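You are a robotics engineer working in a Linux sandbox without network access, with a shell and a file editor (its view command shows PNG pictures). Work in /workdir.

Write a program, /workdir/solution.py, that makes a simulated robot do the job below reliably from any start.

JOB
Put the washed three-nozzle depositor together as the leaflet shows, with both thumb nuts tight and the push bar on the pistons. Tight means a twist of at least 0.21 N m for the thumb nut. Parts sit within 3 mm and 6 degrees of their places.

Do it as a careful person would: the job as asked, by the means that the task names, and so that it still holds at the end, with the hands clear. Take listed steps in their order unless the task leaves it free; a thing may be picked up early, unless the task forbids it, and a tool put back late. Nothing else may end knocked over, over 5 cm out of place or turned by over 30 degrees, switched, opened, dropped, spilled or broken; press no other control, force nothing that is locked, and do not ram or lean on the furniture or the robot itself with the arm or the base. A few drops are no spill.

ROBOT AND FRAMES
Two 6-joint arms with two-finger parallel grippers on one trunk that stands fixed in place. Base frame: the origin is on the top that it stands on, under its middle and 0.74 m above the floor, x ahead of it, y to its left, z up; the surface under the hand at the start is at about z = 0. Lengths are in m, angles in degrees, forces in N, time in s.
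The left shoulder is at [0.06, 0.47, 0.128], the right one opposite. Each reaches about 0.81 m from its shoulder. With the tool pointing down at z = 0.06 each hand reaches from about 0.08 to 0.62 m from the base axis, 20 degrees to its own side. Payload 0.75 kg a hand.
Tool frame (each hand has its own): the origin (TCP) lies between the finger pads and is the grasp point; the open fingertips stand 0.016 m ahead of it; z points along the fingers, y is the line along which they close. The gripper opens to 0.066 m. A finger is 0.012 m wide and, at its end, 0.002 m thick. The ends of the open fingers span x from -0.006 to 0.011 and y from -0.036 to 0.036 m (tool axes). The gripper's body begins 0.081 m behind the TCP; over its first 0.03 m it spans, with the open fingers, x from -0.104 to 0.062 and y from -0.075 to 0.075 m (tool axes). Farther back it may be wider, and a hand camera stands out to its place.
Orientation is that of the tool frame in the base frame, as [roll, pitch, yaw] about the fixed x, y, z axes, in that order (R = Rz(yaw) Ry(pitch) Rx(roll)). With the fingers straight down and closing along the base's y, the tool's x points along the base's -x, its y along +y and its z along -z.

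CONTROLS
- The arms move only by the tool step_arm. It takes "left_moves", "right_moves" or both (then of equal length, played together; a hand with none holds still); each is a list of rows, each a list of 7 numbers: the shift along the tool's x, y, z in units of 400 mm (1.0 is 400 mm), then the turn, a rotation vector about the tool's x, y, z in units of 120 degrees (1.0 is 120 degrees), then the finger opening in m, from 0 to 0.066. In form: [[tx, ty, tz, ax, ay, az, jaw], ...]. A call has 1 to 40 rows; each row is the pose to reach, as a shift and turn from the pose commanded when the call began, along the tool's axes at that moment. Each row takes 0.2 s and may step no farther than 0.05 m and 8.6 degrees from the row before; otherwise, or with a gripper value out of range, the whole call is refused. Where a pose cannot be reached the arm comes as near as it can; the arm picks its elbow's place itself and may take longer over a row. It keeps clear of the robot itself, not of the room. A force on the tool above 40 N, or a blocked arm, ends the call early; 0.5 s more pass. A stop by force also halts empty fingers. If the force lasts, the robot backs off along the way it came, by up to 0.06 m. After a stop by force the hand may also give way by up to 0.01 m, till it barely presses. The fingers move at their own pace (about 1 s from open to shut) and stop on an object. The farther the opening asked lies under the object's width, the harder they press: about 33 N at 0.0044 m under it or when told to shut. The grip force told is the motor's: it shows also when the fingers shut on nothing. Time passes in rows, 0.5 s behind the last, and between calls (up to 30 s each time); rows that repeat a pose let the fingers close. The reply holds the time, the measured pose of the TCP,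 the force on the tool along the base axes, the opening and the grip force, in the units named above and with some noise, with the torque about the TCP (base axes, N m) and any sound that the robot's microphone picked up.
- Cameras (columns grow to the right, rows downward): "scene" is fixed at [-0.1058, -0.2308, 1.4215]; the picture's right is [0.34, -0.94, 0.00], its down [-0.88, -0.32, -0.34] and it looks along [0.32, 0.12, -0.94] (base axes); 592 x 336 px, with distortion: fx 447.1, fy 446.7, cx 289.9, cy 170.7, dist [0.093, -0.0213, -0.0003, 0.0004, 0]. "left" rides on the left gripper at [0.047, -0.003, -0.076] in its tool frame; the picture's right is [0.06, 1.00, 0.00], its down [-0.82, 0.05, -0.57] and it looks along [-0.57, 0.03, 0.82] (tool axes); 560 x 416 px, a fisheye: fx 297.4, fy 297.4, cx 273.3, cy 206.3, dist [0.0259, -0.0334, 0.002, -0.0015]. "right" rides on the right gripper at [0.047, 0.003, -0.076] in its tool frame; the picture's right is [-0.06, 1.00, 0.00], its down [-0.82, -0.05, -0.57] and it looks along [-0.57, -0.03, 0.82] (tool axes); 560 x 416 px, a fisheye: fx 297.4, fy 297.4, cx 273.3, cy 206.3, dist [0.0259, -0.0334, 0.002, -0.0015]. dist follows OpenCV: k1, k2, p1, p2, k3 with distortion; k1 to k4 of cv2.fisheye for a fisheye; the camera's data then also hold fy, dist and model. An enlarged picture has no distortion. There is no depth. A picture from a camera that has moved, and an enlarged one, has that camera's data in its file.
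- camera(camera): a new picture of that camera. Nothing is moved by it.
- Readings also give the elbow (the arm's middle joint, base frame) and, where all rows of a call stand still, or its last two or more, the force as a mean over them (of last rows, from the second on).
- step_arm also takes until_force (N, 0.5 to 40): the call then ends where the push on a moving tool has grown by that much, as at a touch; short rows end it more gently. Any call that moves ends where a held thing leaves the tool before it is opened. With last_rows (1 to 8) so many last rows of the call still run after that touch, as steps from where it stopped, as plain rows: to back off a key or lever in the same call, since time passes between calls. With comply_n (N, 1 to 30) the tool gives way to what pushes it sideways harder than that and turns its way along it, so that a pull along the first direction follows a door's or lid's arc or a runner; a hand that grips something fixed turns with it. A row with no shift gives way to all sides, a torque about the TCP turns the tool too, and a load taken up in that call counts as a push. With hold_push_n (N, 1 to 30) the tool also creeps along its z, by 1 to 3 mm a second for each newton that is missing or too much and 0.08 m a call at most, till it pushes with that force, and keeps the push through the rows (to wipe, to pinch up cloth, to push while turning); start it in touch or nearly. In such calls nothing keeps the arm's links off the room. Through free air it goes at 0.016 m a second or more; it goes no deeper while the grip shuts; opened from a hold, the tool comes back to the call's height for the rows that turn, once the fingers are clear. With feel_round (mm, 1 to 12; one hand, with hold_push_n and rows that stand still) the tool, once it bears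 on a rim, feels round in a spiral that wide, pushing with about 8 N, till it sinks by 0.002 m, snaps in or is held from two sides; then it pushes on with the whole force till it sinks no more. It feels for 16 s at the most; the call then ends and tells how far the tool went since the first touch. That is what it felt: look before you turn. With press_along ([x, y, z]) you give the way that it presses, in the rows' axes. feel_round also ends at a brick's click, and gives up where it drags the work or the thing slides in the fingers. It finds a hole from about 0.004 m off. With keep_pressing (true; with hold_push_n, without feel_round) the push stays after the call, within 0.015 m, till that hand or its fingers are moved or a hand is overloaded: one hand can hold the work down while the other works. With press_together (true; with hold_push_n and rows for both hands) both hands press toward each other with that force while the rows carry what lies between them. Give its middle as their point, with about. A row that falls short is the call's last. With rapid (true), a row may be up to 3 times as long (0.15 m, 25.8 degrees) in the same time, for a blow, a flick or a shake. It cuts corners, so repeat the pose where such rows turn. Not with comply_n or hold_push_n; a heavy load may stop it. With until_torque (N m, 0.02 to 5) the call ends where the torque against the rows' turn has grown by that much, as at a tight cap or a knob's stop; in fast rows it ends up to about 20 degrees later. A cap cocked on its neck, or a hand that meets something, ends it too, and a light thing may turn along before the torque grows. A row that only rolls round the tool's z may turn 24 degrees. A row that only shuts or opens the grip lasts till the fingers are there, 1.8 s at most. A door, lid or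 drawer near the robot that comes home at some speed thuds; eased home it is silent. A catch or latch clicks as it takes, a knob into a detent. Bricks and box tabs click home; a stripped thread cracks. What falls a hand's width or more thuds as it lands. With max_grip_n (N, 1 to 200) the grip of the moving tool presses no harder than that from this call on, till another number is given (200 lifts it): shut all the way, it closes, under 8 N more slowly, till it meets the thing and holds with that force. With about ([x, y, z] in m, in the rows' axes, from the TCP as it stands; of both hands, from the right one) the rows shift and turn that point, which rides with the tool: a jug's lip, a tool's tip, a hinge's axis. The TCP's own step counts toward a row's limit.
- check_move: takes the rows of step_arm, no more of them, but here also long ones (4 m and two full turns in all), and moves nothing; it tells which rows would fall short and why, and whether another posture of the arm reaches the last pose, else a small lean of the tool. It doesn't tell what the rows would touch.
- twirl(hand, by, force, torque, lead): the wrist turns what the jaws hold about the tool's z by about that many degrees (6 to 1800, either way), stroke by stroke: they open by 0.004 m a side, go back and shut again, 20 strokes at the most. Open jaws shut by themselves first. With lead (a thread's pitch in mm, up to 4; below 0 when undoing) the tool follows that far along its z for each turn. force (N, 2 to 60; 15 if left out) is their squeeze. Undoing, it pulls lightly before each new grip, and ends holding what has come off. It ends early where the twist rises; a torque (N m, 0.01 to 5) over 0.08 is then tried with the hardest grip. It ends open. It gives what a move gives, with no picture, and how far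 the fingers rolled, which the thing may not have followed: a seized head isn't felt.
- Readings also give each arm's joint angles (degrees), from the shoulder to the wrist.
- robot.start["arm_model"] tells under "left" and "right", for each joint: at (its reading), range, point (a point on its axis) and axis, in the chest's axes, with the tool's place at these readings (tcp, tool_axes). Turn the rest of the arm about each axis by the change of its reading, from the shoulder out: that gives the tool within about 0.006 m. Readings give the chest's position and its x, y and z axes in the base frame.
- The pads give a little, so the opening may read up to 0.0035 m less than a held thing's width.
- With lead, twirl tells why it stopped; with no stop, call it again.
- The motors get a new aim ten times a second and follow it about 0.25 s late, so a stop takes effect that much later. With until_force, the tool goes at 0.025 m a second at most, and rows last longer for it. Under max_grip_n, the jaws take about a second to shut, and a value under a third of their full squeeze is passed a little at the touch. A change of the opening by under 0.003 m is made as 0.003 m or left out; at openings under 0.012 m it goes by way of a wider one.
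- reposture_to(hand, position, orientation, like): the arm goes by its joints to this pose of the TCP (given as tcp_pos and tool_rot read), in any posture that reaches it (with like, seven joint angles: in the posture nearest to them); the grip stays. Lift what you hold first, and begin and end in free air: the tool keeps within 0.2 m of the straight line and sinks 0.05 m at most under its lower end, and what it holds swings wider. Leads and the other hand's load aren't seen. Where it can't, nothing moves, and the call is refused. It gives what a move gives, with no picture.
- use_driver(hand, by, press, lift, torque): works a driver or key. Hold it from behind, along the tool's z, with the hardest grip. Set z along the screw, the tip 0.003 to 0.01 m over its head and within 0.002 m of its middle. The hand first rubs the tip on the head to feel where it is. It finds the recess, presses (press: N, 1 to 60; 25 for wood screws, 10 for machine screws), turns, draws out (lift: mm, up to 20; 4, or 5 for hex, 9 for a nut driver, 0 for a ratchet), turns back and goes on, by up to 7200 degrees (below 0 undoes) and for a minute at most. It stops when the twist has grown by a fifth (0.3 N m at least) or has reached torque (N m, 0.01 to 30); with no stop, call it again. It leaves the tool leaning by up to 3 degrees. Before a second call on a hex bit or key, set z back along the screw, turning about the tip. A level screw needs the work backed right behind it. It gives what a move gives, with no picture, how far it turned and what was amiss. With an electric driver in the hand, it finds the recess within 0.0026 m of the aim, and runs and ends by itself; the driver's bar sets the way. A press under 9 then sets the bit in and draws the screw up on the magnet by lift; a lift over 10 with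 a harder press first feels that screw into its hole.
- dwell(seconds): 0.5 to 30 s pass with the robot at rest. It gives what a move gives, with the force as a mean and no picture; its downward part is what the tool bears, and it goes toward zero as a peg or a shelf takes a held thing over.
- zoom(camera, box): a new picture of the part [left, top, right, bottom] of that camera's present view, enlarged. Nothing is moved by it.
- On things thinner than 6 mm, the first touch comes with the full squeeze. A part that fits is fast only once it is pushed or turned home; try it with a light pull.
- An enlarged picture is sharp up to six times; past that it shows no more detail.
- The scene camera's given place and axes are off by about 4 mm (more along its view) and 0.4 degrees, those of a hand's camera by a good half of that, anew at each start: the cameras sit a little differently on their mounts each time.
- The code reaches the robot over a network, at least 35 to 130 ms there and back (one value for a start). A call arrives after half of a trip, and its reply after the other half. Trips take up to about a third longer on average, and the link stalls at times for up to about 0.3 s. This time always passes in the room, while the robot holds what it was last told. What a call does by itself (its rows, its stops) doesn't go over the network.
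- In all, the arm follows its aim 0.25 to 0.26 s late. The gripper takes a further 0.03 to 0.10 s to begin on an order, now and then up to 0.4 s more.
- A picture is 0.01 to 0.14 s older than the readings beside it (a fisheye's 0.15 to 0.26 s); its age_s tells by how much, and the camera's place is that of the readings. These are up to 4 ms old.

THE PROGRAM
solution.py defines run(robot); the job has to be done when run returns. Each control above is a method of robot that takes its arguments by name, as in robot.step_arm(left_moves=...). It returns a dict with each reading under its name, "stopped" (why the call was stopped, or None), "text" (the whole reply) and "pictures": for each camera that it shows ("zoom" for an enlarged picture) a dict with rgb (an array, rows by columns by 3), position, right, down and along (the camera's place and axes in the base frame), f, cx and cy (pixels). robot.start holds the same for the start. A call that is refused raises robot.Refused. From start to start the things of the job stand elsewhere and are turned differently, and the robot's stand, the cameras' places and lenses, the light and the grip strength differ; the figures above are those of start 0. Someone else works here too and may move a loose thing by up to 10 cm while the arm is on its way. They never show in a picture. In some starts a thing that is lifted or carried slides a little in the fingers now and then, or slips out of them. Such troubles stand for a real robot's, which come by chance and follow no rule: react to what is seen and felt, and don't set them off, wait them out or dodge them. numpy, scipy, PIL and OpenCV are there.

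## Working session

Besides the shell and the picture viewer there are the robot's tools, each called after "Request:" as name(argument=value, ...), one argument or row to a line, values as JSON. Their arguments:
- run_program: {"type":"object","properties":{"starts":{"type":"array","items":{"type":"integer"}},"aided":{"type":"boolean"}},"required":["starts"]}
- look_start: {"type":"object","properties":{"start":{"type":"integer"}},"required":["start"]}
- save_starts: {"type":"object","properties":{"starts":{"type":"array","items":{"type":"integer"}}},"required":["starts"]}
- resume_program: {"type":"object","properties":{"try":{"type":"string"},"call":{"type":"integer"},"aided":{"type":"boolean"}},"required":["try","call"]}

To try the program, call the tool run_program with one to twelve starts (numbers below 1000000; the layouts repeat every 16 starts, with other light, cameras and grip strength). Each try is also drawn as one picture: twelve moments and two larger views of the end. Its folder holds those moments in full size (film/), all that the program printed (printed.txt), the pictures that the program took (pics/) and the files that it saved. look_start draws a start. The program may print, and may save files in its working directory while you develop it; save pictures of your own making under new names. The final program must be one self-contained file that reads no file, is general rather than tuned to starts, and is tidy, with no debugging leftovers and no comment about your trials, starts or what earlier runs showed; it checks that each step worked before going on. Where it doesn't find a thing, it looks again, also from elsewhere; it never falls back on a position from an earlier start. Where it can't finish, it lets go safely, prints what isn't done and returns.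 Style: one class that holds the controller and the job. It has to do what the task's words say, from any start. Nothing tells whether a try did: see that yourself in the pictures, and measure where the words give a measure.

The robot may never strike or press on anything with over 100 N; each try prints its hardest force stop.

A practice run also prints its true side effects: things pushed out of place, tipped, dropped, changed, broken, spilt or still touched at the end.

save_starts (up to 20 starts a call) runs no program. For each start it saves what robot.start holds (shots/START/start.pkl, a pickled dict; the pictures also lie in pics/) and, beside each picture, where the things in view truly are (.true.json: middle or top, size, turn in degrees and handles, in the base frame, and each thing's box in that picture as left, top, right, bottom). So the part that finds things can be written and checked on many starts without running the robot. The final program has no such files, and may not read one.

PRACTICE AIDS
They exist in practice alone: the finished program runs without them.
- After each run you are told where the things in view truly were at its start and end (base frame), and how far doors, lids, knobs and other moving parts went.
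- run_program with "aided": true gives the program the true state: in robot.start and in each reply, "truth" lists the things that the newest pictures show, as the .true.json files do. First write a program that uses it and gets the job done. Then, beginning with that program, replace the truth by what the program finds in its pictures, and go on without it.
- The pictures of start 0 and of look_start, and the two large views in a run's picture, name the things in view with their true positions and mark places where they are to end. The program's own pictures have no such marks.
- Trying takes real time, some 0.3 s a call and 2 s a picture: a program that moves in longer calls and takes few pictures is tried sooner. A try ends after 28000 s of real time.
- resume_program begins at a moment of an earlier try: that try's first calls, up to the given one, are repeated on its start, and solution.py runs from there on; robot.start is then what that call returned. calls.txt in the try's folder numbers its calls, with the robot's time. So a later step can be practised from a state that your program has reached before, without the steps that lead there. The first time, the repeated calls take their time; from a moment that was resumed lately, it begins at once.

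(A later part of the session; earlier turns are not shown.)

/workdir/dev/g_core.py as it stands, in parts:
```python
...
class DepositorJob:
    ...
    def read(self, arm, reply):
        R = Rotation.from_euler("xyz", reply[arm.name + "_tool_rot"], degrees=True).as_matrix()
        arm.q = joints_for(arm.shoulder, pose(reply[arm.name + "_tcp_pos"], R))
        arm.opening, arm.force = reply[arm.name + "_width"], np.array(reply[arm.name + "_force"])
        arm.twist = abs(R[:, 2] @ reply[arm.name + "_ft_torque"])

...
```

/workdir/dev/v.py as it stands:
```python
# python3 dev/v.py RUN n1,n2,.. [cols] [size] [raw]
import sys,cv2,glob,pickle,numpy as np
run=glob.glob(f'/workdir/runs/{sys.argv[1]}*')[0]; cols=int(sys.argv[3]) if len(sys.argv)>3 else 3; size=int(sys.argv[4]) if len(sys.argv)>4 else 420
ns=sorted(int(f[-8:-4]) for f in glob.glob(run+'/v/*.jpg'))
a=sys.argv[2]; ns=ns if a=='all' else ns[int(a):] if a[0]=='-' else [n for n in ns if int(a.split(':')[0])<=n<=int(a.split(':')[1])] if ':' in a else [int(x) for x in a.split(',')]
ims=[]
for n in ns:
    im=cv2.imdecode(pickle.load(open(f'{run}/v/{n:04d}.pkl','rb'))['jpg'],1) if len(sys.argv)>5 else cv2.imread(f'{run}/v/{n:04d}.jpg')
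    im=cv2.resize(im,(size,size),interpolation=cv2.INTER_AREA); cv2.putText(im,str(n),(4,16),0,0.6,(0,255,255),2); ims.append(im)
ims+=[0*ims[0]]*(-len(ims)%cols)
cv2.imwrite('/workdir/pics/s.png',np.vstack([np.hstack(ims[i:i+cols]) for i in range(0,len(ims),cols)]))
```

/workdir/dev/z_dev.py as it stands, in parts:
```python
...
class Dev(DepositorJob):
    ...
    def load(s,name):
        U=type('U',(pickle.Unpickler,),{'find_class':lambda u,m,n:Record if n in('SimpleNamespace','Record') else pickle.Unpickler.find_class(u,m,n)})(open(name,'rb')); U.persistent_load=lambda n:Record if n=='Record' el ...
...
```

Request:
resume_program(
  try="024_start2",
  call=626,
  aided=true,
)

```text
start 2: the program ran to its end; ended at 972 s after 158 calls; force stops 0; side effects: none; picture: runs/025_start2/film.png
truly, at the start (base frame, m): depositor frame middle [0.253, 0.025, 0.086], turned -76.0 degrees; depositor nozzle middle [0.328, 0.362, 0.04], turned -90.0 degrees; depositor barrel middle [0.502, 0.367, 0.019], turned -91.0 degrees; depositor piston middle [0.439, -0.135, 0.074], turned -77.0 degrees; depositor nozzle middle [0.328, 0.3, 0.04], turned -90.0 degrees; depositor barrel middle [0.442, 0.292, 0.048], turned 24.0 degrees; depositor piston middle [0.383, -0.466, 0.011], turned -8.0 degrees; depositor nozzle middle [0.328, 0.238, 0.04], turned -90.0 degrees; depositor barrel middle [0.268, 0.202, 0.048], turned 59.0 degrees; depositor piston middle [0.439, -0.363, 0.074], turned -164.0 degrees; clamp plate middle [0.268, -0.25, 0.024], turned -90.0 degrees; push bar middle [0.344, -0.25, 0.027], turned -90.0 degrees; thumb nut middle [0.219, 0.334, 0.01], turned 109.0 degrees; thumb nut middle [0.449, 0.217, 0.017], turned -92.0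 degrees; piston drainer middle [0.34, -0.25, 0.01], turned -90.0 degrees; depositor leaflet middle [0.611, 0.051, 0.133], turned -89.0 degrees
truly, at the end (base frame, m): depositor frame middle [0.239, 0.025, 0.086], turned -135.0 degrees; depositor nozzle middle [0.278, 0.065, 0.054], turned -148.0 degrees; depositor barrel middle [0.278, 0.065, 0.102], turned 48.0 degrees; depositor piston middle [0.279, 0.062, 0.143], turned -50.0 degrees; depositor barrel middle [0.24, 0.026, 0.102], turned -37.0 degrees; depositor piston middle [0.2, -0.015, 0.142], turned -65.0 degrees; depositor nozzle middle [0.2, -0.014, 0.054], turned -44.0 degrees; depositor barrel middle [0.2, -0.015, 0.102], turned -22.0 degrees; depositor piston middle [0.241, 0.023, 0.145], turned -103.0 degrees; clamp plate middle [0.239, 0.025, 0.146], turned -135.0 degrees; push bar middle [0.344, -0.25, 0.027], turned -90.0 degrees; thumb nut middle [0.311, 0.097, 0.159], turned 53.0 degrees; thumb nut middle [0.167, -0.047, 0.158], turned 163.0 degrees; piston drainer middle [0.34, -0.25, 0.01], turned -90.0 degrees; barrel drainer middle [0.34, 0.301, 0.024], turned -90.0 degrees; depositor leaflet middle [0.611, 0.051, 0.133], turned -89.0 degrees
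```

```bash
cd /workdir && cat runs/025_start2/log.txt | cut -c1-1100
```

```text
  view 4 left f472 barrel d:0.82(0.2,0.1) frame:0.74(0.2,0.2) thumb nu:0.71(0.6,0.1)
  view 10 left f396 barrel d:0.86(0.4,0.1) frame:0.68(0.3,0.2) thumb nu:0.65(0.4,0.1)
  [14] step_arm: stopped in row 3 (left hand): the torque grew by the amount asked; the commanded pose is now the measured one
[14 t821 r21 c0] turned 2.1955682378449297 twist 0.22392174665480494 w 0.0264 stopped in row 3 (left hand): the torque grew by the amount asked; the commanded pose is now the measured one
   q-156.7 aim-154.4 tz0.24 w26.4 | q-153.5 aim-151.3 tz0.28 w26.4 | q-150.8 aim-148.3 tz0.30 w26.4 | q-147.7 aim-145.3 tz0.30 w26.4 | q-144.4 aim-142.3 tz0.30 w26.4 | q-141.8 aim-139.3 tz0.35 w26.4 | q-138.8 aim-136.2 tz0.33 w26.4 | q-135.9 aim-133.2 tz0.35 w26.4 | q-132.7 aim-130.2 tz0.40 w26.4
[0.3, 0.29, 0.23]
[29 t836 r80 c1] thumb nut est [310.93  96.62 160.12] tilt 0.6 yaw -134.8 true [0.311, 0.097, 0.159] tilt 0 yaw 80.0
[30 t839 r83 c1] saved tight.pkl
[30 t839 r84 c1] plan piston tilt 30.0 pinch [  0.   0. 104.] cost 0.27 0.0
  view 34 right f668 piston d:0.91(1.7,0.2) piston:0.77(0.9,0.2)
[38 t850 r92 c1] pick True 0.0126
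[39 t852 r95 c1] lifted; width 0.0126 force [-0.4 -0.7 -9. ]
  view 42 right f304 barrel d:0.83(4.0,0.4) frame:0.70(2.2,0.3) piston:0.75(3.3,0.5)
  view 45 right f317 barrel d:0.80(0.4,0.0) frame:0.71(0.3,0.0) piston:0.77(0.1,0.1)
[46 t859 r104 c2] in hand [ 1.39 -0.05  3.04] at [-0.41  0.1  78.28] tilt 0.38757412258554136
(0.8 0.2 72.8|-1 -5 0) (-0.0 0.0 69.5|10 23 9) (-0.1 -0.1 68.6|10 23 9) (0.2 -0.3 66.0|9 21 9) (-0.3 -1.0 64.8|9 21 9) (-0.5 -1.5 63.5|8 21 11) (-0.7 -1.5 63.4|7 19 11) (-1.1 -1.4 63.3|8 17 12) (-1.0 -1.7 60.1|8 18 11) (-1.1 -1.7 56.8|7 16 12) (-0.6 -1.5 53.4|6 18 12) (-1.2 -1.7 48.0|6 15 10) (-1.1 -1.5 37.8|5 16 10) (-1.6 -1.1 27.9|6 17 10) (-1.5 -1.0 20.9|6 15 9) (-1.4 -0.5 13.9|5 16 9) (-1.5 -0.8 10.3|5 17 9) (-1.4 -0.6 7.3|6 16 9) (-1.5 -0.7 6.0|5 14 9) (-1.4 -0.6 3.0|5 14 9) (-1.6 -0.4 1.0|5 14 10) (-2.1 -0.6 1.0|3 14 10) (-3.1 -0.9 1.0|5 12 13) (-3.9 -0.9 1.0|5 14 14) [70 t878 r168 c2] lowered to 0.9665035758392448
[75 t883 r175 c2] piston est [278.34  61.46 142.19] tilt 2.5 yaw -134.8 true [0.279, 0.062, 0.143] tilt 4 yaw -50.0 | local [ 0.33 -0.08 -0.05]
  view 75 right f341 barrel d:0.81(1.7,0.1) frame:0.64(1.4,0.3) piston:0.87(0.4,1.4)
[75 t883 r175 c2] saved piston-56.pkl
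[75 t883 r176 c3] plan piston tilt 15.0 pinch [  0.   0. 104.] cost 0.08 0.01
  view 79 right f835 piston d:0.69(4.6,0.4) piston:0.76(2.2,0.3)
[84 t895 r186 c4] pick True 0.0126
[85 t897 r187 c4] lifted; width 0.0126 force [ 0.8 -1.  -8.9]
  view 88 right f410 barrel d:0.74(2.3,0.2) frame:0.78(0.9,0.2) piston:0.76(0.5,0.4)
  view 91 right f407 barrel d:0.76(0.1,0.0) frame:0.79(0.2,0.0) piston:0.74(0.0,0.0)
[93 t906 r199 c4] in hand [ 0.93 -0.03  0.02] at [ 0.11  0.43 76.6 ] tilt 0.1613752481939898
(-0.0 0.3 74.5|9 24 10) (1.0 -2.0 72.6|6 18 6) (0.6 -2.1 69.2|9 21 10) (0.3 -2.2 64.9|8 23 9) (-0.0 -2.0 64.5|9 23 11) (0.2 -1.1 62.6|9 21 11) (-0.3 -1.2 60.4|7 20 11) (-0.4 -1.1 55.8|8 20 11) (-0.5 -1.1 50.5|8 20 10) (-0.4 -1.0 43.8|8 21 9) (-0.1 -0.8 35.3|8 19 8) (-0.1 -0.6 24.3|7 19 8) (-0.3 -0.4 18.4|7 17 7) (-0.5 -0.3 11.4|7 17 7) (-0.2 -0.2 8.1|7 18 8) (-0.3 -0.1 3.7|7 19 7) (-0.2 -0.2 1.5|6 17 7) (-0.4 -0.2 0.7|4 9 4) (-0.7 -0.1 0.7|6 14 10) (-2.3 -0.8 0.9|5 15 12) (-3.0 -1.1 0.9|4 14 13) [114 t923 r258 c4] lowered to 0.8547173221952892
[119 t928 r265 c4] piston est [239.29  23.39 142.31] tilt 1.1 yaw -134.8 true [0.241, 0.023, 0.145] tilt 2 yaw -103.0 | local [-0.25  0.37  0.47]
  view 119 right f395 barrel d:0.75(1.1,0.1) frame:0.67(1.1,0.2) piston:0.81(0.8,0.2)
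[119 t928 r265 c4] saved piston0.pkl
[119 t928 r266 c5] plan piston tilt 45.0 pinch [ 0.  0. 96.] cost 2.63 0.12
  view 123 right f818 frame:0.71(2.9,0.2) piston d:0.72(1.9,0.5) barrel d:0.78(0.4,0.1) piston:0.68(2.0,1.4)
[127 t940 r277 c6] pick True 0.0126
[128 t942 r279 c6] lifted; width 0.0126 force [-2.8  1.6 -8.9]
  view 131 right f610 frame:0.70(3.7,0.7) piston:0.84(7.5,4.6)
  view 134 right f613 frame:0.72(0.3,0.1) piston:0.84(0.0,0.0)
[135 t953 r292 c6] in hand [ 5.86 -0.42  5.03] at [ 0.4   0.24 78.43] tilt 0.15486478783497898
(1.0 -0.1 74.4|2 2 7) (-0.4 -0.7 71.1|1 3 5) (-0.5 -0.9 67.3|1 2 6) (-1.4 -0.9 64.0|3 1 6) (-1.5 -0.9 59.2|4 5 7) (-1.7 -1.1 55.8|5 5 8) (-1.2 -1.0 50.5|5 5 7) (-1.2 -0.7 43.9|4 6 7) (-1.6 -0.5 38.2|3 3 8) (-1.5 -0.4 28.4|2 3 7) (-1.3 -0.3 19.6|3 2 7) (-1.6 0.1 13.9|2 3 7) (-1.4 0.2 10.5|2 3 8) (-1.6 0.1 6.9|2 3 7) (-1.3 0.3 2.9|2 3 6) (-1.7 -0.8 1.2|6 4 12) (-2.0 -1.8 1.0|4 3 13) (-1.8 -3.9 0.8|6 6 18) [153 t968 r342 c6] lowered to 0.8130715794343879
[158 t972 r350 c6] piston est [199.1  -14.81 141.83] tilt 0.5 yaw -135.0 true [0.2, -0.015, 0.142] tilt 0 yaw -65.0 | local [-0.31  0.41 -0.  ]
  view 158 right f414 frame:0.69(1.8,0.3) piston:0.79(0.6,1.3)
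[158 t972 r350 c6] saved piston56.pkl
```

```bash
cd /workdir && python3 dev/v.py 025_start2 75,119,131,158 2 560; python3 - <<'E'
import pickle
for n in (75,79,119,123,131,134,158):
    d=pickle.load(open(f'/workdir/runs/025_start2/v/{n:04d}.pkl','rb')) if False else None
exec(open('/workdir/dev/a_geom.py').read())
for n in (75,88,91,119,131,158):
    d=pickle.load(open(f'/workdir/runs/025_start2/v/{n:04d}.pkl','rb')); print(n,[(t['centre'],t['tilt'],t['size']) for t in d['truth'] if 'piston' in t['name'] and 'drain' not in t['name']])
E
```

```text
75 [([0.279, 0.062, 0.143], 4, [0.03, 0.03, 0.132]), ([0.383, -0.466, 0.011], 95, [0.03, 0.03, 0.132]), ([0.439, -0.363, 0.074], 0, [0.03, 0.03, 0.132])]
88 [([0.279, 0.062, 0.143], 4, [0.03, 0.03, 0.132]), ([0.383, -0.466, 0.011], 95, [0.03, 0.03, 0.132]), ([0.24, 0.02, 0.226], 1, [0.03, 0.03, 0.132])]
91 [([0.279, 0.062, 0.143], 4, [0.03, 0.03, 0.132]), ([0.383, -0.466, 0.011], 95, [0.03, 0.03, 0.132]), ([0.241, 0.023, 0.223], 1, [0.03, 0.03, 0.132])]
119 [([0.279, 0.062, 0.143], 3, [0.03, 0.03, 0.132]), ([0.383, -0.466, 0.011], 95, [0.03, 0.03, 0.132]), ([0.241, 0.023, 0.145], 2, [0.03, 0.03, 0.132])]
131 [([0.279, 0.062, 0.143], 3, [0.03, 0.03, 0.132]), ([0.204, -0.016, 0.218], 4, [0.03, 0.03, 0.132]), ([0.241, 0.023, 0.145], 2, [0.03, 0.03, 0.132])]
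158 [([0.279, 0.062, 0.143], 3, [0.03, 0.03, 0.132]), ([0.2, -0.015, 0.142], 0, [0.03, 0.03, 0.132]), ([0.241, 0.023, 0.145], 2, [0.03, 0.03, 0.132])]
```

View /workdir/pics/s.png

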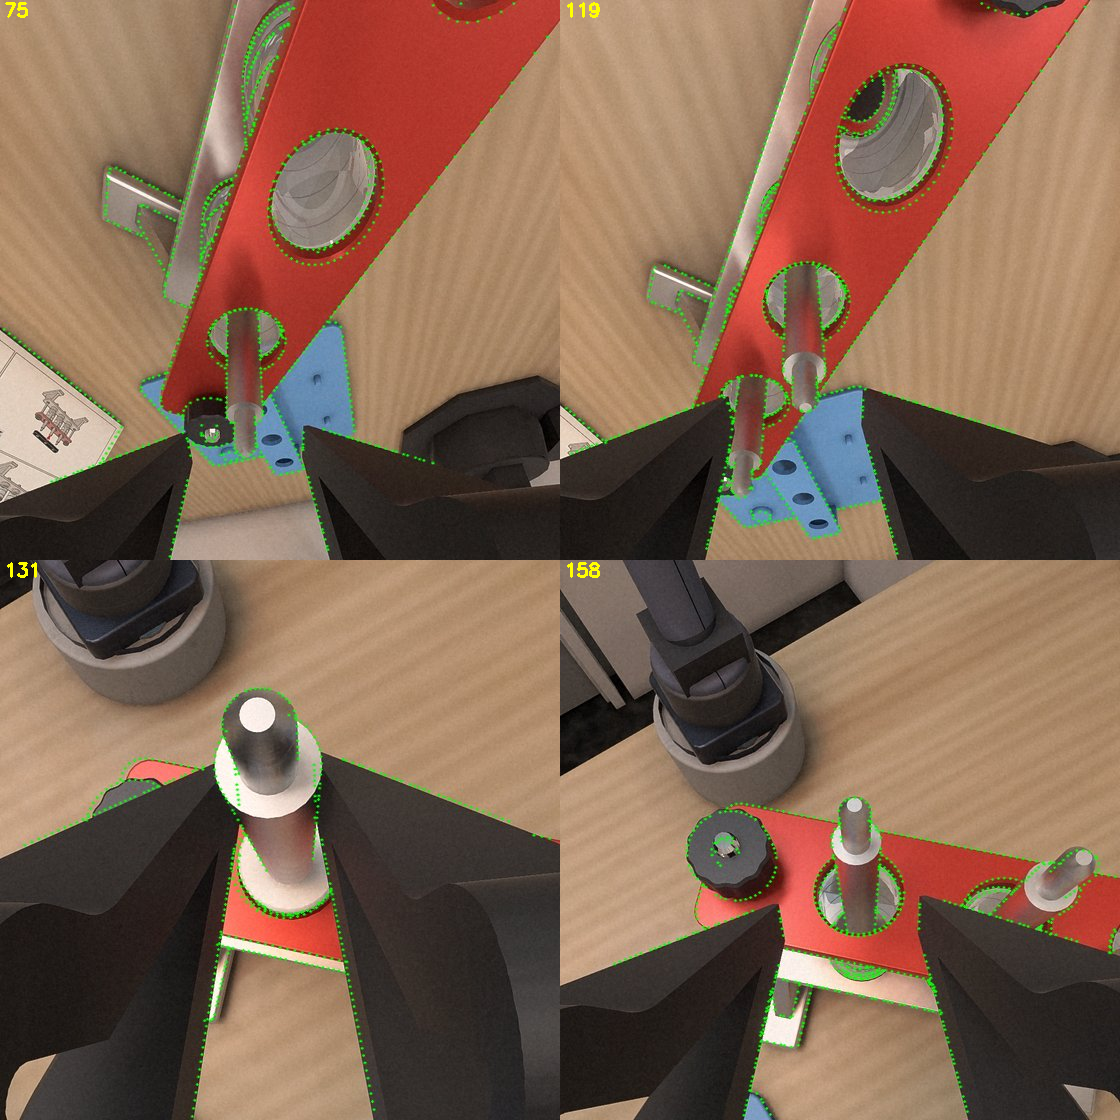

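```bash
cd /workdir
cat dev/x_1.py; grep -n -A22 "def drag\|frame" dev/x_2.py | head -50 | cut -c1-330; ls runs
```

```text
def aim(s,arm,x,y,z=0.3,yaw=0,pitch=0):
    T=pose((x,y,z),turn(Z*yaw*DEG)@turn(-Y*pitch*DEG)@DOWN); s.travel(arm,s.joints(arm,T))
def survey(s):
    th={}
    def note():
        for t in s.robot.truth: th[(t['name'],tuple(t['centre']))]=t
    note(); shots=[]
    spots={'left':[(0.33,0.36,-10,0),(0.42,0.38,0,12),(0.42,0.2,0,12),(0.30,0.17,-30,-5)],'right':[(0.3,-0.15,30,-5),(0.42,-0.17,0,15),(0.42,-0.38,0,12),(0.33,-0.36,10,0)]}
    aim(s,s.right,0.25,-0.45)
    for arm in s.arms:
        for x,y,yaw,pitch in spots[arm.name]:
            aim(s,arm,x,y,0.29,yaw,pitch); T=s.where(arm)
            c=T[:3,3]+T[:3,2]*0.29/-T[2,2]+T[:3,0]*0.03
            v=s.view(arm,c+np.array(box((-.13,.13),(-.2,.2),(0,))),0); note()
            for t in th.values():
                f=SHAPES[t['name']]
                if not any(np.linalg.norm(o.centre0-t['centre'])<.002 for o in s.things):
                    o=s.new_thing(f,true_pose(t),spread_of((.5,.5,.3),(.1,.1,.4)) if t['tilt']==0 else spread_of(3,8)); o.centre0=np.array(t['centre'])
            order=sorted([t for t in s.things if t.form in (FRAME,LEFT_DRAINER,RIGHT_DRAINER,PLATE)],key=lambda t:np.linalg.norm(s.where(t)[:2,3]-c[:2]))
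            for t in order: s.measure(v,arm,t)
            s.measure(v,arm,arm.hand)
            for t in s.things:
                if t not in order and t.form is not LEAFLET: s.measure(v,arm,t)
        aim(s,arm,0.25,0.45 if arm is s.left else -0.45)
        s.say(arm.name,'errors',arm.errors[:12]/DEG,arm.errors[12:15]*1e3,'mount',step_between(arm.mount,arm.camera.pose)[:3]*1e3)
def run(robot):
    s=Dev(robot); survey(s); s.save()
36:    frame=of(s,FRAME)[0]; target=flat_pose(0.235,0.025,25*DEG); p=plan(s,L,frame,target,0.01)
37:    s.say('pick',s.pick(frame,p),L.opening); lift(s,L,0.01); s.look(L,[frame]); s.say(s.versus(frame))
38:    s.line(L,shifted(s.tool_for(L,target,p.end),Z*0.008),step=0.004); s.look(L,[frame]); s.say(s.versus(frame))
39:    for k in range(4): s.line(L,shifted(s.where(L),-Z*0.003)); s.say(s.where(frame)[:3,3]*1e3,L.force)
40:    T=s.where(frame); s.grip(L,0.066); L.held=None; s.assume(frame,flat_pose(T[0,3],T[1,3],yaw_of(T)),spread_of((2,2,.3),(.1,.1,2)))
41:    s.line(L,s.where(L)@pose(-Z*0.04)); s.look(L,[frame]); s.say(s.versus(frame)); s.save('frame.pkl')
42-    for x,t in zip(SEATS,of(s,NOZZLE)):
43:        seat=pose((x*MM,0,0.032)); p=plan(s,L,t,s.where(frame)@seat,0.05)
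44-        ok=s.pick(t,p); s.say('pick',ok,L.opening)
45-        if not ok: break
46:        lift(s,L,0.04); put(s,L,p,frame,seat,0.03); release(s,L,p,frame,seat)
47-    s.save()
48-def run(robot):
49-    s=Dev(robot)
50-    try: main(s)
51-    except Exception: log(traceback.format_exc()); s.flush()
002_start2
003_start13
004_start2
005_start2
006_start12
006_start2
006_start7
007_start2
008_start2
009_start12
009_start2
009_start7
010_start2
011_start2
012_start2
013_start2
014_start2
015_start2
016_start2
017_start2
018_start2
019_start2
020_start2
021_start2
022_start2
023_start2
024_start2
025_start2
```

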